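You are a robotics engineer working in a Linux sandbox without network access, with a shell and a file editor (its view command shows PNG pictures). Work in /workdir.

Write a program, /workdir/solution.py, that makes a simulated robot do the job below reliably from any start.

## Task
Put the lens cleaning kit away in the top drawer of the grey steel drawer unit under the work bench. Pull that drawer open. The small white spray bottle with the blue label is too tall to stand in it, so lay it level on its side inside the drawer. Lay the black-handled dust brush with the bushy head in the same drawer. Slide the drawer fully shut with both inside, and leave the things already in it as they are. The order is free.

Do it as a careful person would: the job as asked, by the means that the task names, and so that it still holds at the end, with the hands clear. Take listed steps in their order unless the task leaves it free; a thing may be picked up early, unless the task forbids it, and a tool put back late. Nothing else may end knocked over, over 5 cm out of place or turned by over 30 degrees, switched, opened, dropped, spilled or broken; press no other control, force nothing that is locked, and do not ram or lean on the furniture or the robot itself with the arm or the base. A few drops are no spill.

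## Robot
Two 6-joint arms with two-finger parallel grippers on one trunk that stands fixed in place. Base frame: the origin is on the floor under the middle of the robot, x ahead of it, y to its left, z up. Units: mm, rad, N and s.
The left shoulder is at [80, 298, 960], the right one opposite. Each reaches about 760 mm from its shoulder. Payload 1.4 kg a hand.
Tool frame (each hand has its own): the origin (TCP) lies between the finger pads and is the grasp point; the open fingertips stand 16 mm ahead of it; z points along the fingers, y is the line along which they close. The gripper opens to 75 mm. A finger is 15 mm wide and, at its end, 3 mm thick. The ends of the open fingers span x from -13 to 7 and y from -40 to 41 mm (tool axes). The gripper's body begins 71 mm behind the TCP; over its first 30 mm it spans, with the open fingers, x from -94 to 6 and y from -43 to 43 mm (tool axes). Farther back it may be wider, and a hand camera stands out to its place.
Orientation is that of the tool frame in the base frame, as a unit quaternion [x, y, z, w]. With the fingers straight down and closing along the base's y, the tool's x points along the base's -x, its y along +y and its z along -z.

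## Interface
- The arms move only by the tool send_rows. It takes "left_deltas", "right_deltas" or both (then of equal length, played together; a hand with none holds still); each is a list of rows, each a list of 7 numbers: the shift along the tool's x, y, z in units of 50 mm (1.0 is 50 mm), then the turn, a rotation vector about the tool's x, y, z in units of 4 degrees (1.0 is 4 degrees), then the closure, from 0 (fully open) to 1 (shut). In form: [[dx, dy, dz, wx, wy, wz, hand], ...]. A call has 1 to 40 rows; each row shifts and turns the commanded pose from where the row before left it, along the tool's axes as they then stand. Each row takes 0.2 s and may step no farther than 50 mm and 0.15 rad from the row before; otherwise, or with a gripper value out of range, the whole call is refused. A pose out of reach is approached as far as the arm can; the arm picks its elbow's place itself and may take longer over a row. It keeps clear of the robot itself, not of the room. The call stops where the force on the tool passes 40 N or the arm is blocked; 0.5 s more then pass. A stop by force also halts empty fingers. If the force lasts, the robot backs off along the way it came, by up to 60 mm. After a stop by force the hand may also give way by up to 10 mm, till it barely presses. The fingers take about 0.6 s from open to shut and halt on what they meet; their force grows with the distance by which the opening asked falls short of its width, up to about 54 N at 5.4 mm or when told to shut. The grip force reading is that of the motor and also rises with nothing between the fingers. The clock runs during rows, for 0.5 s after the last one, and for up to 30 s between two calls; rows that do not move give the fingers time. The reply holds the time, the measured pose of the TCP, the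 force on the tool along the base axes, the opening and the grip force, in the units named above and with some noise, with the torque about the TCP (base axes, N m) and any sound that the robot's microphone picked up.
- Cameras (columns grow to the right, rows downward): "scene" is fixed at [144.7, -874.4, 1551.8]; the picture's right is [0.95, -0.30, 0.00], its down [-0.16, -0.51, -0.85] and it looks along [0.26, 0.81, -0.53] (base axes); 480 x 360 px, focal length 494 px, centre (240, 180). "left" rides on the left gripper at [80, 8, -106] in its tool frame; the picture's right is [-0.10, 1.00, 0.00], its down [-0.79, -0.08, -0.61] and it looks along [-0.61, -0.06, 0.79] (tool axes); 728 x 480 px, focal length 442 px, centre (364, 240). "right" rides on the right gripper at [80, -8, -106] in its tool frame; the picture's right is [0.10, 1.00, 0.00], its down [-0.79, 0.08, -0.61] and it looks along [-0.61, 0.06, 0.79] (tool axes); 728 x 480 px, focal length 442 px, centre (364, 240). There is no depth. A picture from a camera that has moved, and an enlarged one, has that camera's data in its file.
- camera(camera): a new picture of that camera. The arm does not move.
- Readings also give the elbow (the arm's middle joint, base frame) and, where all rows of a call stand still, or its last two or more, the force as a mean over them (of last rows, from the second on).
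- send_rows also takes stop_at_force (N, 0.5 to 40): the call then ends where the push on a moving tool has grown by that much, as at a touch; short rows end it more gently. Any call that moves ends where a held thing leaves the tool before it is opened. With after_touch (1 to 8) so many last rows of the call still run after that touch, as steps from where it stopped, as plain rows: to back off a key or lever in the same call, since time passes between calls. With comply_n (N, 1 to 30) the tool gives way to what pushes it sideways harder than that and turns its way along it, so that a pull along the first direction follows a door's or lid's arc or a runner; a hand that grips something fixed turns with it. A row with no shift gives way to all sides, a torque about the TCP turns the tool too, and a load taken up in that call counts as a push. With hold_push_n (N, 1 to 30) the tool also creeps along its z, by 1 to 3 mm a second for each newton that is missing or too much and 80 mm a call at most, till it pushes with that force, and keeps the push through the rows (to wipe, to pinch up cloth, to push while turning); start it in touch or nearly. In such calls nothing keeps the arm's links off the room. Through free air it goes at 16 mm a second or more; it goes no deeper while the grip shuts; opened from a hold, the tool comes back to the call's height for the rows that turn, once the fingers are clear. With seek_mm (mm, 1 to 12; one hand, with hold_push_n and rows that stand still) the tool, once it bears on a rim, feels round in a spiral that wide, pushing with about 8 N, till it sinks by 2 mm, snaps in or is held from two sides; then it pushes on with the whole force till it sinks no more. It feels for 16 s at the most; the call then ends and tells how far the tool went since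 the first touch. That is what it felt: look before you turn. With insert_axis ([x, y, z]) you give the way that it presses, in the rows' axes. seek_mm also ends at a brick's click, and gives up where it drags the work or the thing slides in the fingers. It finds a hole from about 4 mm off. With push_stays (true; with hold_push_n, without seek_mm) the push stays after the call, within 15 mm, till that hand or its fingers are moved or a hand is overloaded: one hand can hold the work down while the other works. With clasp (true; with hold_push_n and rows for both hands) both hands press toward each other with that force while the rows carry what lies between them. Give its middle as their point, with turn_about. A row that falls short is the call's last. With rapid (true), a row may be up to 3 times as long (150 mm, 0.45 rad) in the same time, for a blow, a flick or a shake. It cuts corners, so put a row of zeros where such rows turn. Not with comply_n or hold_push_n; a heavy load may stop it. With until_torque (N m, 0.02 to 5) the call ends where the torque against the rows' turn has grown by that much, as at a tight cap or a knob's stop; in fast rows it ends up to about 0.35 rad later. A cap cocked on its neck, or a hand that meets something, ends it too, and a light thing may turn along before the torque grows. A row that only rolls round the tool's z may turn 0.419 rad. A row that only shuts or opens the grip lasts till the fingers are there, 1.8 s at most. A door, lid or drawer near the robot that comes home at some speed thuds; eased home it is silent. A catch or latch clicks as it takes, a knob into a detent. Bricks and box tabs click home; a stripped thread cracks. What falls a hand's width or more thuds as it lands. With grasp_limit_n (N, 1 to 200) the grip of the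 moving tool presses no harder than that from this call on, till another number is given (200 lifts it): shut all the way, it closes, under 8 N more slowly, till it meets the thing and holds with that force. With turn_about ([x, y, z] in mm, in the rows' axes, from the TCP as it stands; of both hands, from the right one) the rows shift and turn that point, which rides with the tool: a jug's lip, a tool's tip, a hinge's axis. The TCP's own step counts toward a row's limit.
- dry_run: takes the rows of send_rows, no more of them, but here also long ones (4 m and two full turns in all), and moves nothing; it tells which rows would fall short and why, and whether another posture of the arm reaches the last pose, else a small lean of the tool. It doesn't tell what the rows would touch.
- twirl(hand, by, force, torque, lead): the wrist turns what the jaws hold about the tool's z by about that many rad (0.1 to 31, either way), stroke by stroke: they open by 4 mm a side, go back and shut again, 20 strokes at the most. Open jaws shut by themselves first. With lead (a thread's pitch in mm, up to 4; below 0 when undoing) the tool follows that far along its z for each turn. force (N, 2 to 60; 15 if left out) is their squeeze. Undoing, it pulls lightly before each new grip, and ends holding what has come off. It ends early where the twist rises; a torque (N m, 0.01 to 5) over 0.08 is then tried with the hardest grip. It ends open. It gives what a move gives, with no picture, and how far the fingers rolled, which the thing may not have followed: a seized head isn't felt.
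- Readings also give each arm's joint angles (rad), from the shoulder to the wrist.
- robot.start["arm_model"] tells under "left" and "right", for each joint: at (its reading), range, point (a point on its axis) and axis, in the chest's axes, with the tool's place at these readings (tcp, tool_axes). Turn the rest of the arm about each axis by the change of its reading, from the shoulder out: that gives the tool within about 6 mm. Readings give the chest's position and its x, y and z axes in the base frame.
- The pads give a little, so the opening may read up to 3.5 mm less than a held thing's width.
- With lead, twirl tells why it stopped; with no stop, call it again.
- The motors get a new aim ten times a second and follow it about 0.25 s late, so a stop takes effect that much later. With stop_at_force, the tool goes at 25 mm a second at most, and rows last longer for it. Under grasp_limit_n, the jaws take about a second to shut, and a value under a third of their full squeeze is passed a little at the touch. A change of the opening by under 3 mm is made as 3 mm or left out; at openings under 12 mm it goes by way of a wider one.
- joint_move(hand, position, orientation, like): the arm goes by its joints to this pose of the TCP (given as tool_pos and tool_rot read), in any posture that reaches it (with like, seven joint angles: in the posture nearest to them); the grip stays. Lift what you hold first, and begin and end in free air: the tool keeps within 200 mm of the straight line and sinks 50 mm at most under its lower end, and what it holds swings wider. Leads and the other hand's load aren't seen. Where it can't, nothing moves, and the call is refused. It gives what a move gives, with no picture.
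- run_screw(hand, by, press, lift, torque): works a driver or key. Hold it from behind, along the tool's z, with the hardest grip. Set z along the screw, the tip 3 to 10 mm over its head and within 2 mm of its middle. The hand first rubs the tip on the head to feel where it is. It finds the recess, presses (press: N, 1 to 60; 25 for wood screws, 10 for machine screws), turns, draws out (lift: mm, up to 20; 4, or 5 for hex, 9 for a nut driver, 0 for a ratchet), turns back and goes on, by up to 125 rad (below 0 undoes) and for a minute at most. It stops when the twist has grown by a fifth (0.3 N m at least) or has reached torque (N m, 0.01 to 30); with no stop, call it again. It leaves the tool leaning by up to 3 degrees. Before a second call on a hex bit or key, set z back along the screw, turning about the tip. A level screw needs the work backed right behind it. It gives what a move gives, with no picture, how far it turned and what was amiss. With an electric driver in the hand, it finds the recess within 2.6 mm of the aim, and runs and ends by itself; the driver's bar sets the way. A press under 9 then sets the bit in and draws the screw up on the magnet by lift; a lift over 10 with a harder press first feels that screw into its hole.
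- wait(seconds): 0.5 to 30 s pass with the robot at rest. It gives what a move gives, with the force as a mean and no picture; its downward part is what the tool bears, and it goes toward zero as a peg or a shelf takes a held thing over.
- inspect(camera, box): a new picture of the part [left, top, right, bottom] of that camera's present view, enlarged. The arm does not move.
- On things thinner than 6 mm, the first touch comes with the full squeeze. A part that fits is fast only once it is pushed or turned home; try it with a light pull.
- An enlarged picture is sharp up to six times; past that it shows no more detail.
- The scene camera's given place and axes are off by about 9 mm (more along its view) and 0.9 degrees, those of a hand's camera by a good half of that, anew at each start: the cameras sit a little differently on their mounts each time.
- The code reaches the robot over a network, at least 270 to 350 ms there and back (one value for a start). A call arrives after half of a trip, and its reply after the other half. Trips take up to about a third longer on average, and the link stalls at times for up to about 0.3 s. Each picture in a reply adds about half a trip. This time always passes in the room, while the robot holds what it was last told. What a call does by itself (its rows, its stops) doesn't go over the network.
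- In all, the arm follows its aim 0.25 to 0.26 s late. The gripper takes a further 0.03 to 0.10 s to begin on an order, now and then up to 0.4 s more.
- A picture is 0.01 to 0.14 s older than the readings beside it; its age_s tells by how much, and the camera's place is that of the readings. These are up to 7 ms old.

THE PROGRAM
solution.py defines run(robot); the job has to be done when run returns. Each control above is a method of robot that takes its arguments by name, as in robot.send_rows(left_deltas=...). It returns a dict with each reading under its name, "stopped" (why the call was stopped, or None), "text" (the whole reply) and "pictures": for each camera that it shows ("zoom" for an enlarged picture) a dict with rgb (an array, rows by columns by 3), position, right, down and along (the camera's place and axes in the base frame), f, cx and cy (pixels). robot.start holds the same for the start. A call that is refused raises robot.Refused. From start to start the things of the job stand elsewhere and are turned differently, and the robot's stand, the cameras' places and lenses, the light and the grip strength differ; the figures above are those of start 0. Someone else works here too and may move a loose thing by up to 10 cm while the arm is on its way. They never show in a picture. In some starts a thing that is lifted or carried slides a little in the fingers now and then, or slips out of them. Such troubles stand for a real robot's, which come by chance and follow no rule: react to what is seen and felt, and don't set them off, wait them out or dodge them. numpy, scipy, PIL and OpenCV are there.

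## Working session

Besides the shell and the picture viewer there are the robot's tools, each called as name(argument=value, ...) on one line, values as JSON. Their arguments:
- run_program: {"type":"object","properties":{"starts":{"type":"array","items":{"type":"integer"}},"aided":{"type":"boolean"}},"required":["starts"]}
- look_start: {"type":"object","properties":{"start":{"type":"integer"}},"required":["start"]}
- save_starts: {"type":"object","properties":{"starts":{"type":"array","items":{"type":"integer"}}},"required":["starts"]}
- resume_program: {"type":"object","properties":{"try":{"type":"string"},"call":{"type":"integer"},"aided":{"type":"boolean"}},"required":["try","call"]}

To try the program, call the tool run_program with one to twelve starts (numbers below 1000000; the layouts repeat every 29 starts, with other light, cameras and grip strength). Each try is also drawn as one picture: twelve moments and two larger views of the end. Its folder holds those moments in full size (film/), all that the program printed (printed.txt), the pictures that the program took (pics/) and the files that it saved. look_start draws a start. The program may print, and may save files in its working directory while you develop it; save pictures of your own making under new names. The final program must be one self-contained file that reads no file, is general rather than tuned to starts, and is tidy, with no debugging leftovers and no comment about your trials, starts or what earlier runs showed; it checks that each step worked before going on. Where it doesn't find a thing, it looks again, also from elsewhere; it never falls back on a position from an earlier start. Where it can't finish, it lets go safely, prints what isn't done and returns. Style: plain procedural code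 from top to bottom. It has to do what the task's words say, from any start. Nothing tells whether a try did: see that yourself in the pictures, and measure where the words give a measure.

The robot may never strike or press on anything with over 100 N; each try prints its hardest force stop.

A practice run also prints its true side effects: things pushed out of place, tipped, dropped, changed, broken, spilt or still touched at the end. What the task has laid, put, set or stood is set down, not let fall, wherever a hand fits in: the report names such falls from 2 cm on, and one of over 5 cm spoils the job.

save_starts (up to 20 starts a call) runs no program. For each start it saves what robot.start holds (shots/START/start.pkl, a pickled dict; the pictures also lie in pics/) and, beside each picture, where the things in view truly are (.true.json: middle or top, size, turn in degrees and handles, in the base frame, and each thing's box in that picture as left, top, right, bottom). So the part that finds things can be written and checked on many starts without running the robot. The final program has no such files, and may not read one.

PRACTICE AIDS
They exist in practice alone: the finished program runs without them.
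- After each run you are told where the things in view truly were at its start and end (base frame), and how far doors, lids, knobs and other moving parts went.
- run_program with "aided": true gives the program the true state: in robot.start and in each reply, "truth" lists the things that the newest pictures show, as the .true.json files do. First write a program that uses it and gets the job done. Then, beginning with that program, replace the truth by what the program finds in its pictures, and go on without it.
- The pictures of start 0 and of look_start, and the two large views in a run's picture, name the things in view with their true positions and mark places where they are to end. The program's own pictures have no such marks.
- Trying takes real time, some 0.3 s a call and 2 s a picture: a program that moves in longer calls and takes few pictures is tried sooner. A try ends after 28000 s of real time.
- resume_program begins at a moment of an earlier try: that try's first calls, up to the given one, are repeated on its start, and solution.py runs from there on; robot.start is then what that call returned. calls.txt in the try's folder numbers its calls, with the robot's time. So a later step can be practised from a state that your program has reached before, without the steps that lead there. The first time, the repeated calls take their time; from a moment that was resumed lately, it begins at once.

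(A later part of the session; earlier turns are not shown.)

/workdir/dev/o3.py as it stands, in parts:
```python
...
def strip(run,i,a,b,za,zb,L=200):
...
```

```bash
cd /workdir && for d in runs/051_*; do echo "== $d"; cat $d/printed.txt | cut -c1-400; cmp $d/solution.py solution.py; done
python3 - <<'E'
import glob,cv2,numpy as np
ims=[]
for s in (5814,5817):
    d=f'/workdir/runs/051_start{s}'
    calls=[l.split()[-1] for l in open(d+'/calls.txt') if l.strip() and l.split()[0].isdigit()]
    cams=[i for i,c in enumerate(calls) if c=='camera']
    P=[p for p in sorted(glob.glob(d+'/pics/*.png')) if '/000_' not in p]
    k=max(j for j,i in enumerate(cams[:-1]) if calls[i+1]=='send_rows')+1
    print(P[k:])
    row=[]
    for p in P[k:k+3]:
        im=cv2.imread(p);im=cv2.resize((255*(im/255)**0.6).astype(np.uint8),(660,435));cv2.putText(im,f'{s} {p[-14:]}',(5,25),0,0.7,(0,0,255),2);row.append(im)
    while len(row)<3: row.append(row[0]*0)
    ims.append(np.hstack(row))
cv2.imwrite('/workdir/dev/b.png',np.vstack(ims))
E
```

```text
== runs/051_start5803
== runs/051_start5805
== runs/051_start5807
== runs/051_start5810
Putting the dust brush away: the left arm was stopped (stopped in row 6 (left hand): the held thing left the tool).
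== runs/051_start5811
== runs/051_start5814
Putting the dust brush away: the dust brush isn't between the fingers.
== runs/051_start5817
== runs/051_start5820
== runs/051_start5824
Putting the spray bottle away: the right arm was stopped (stopped in row 6 (right hand): the held thing left the tool).
Putting the dust brush away: the dust brush isn't between the fingers.
== runs/051_start5826
== runs/051_start5828
== runs/051_start5853
['/workdir/runs/051_start5814/pics/268_left.png', '/workdir/runs/051_start5814/pics/308_right.png']
['/workdir/runs/051_start5817/pics/234_right.png', '/workdir/runs/051_start5817/pics/254_right.png', '/workdir/runs/051_start5817/pics/257_right.png', '/workdir/runs/051_start5817/pics/295_left.png', '/workdir/runs/051_start5817/pics/299_right.png']
```

View /workdir/dev/b.png

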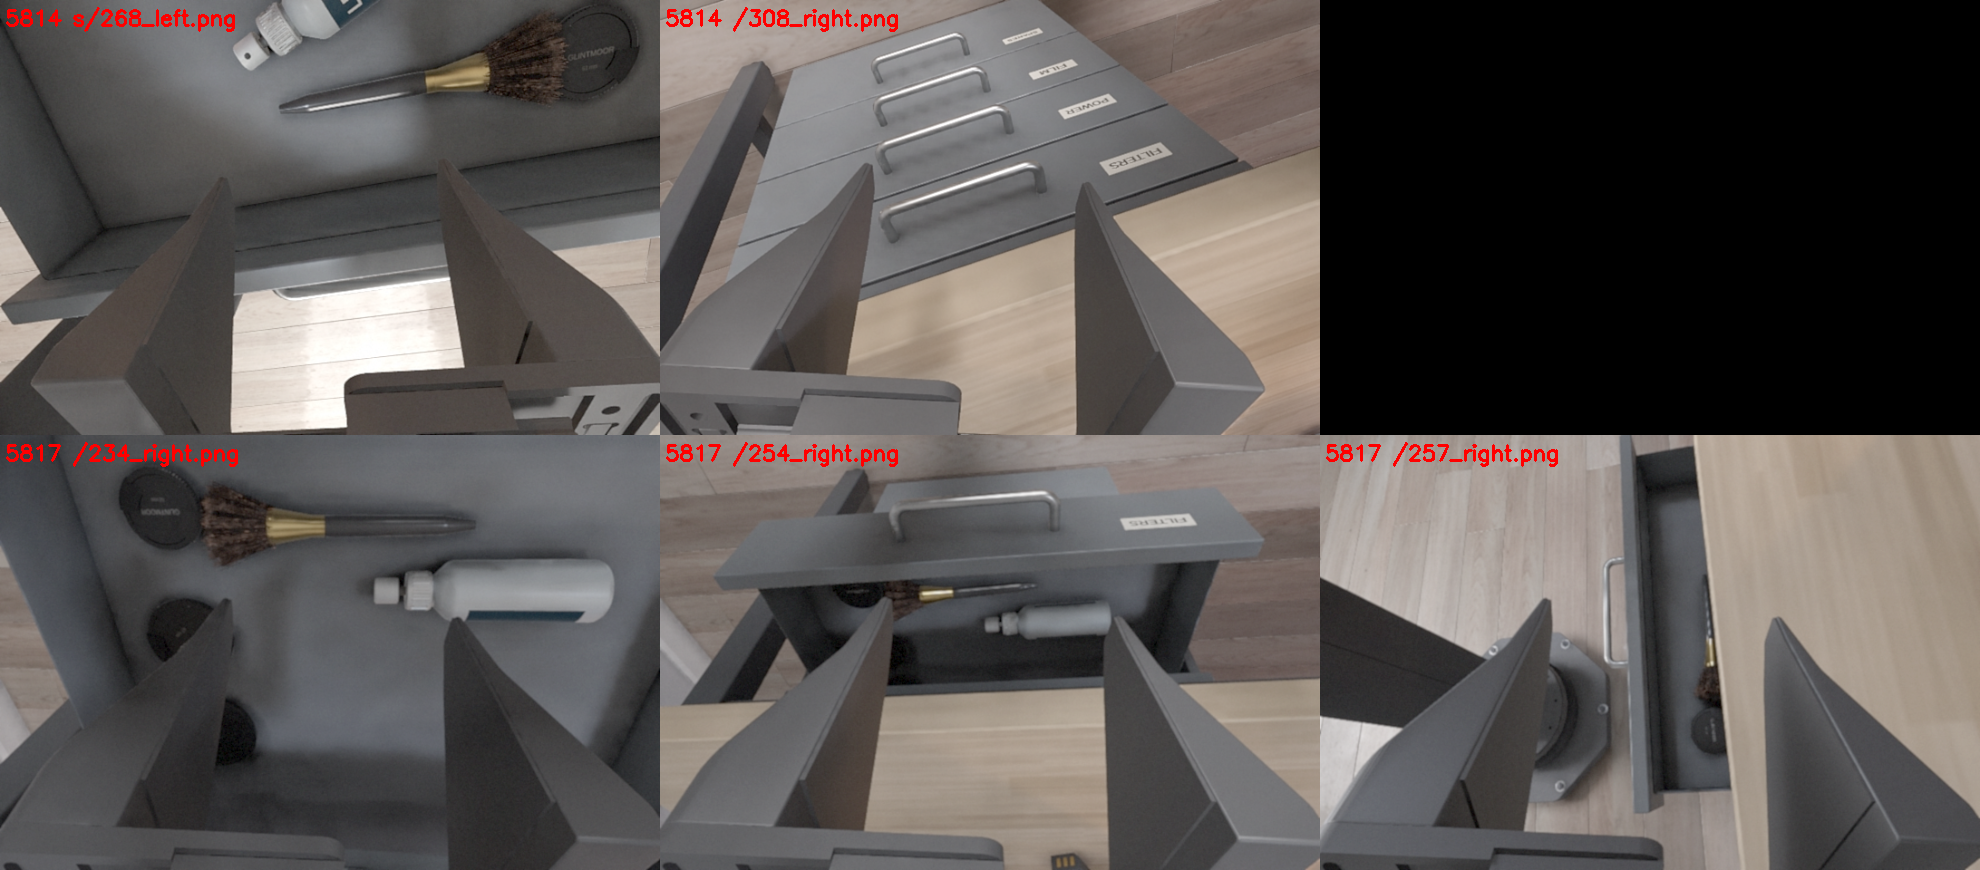

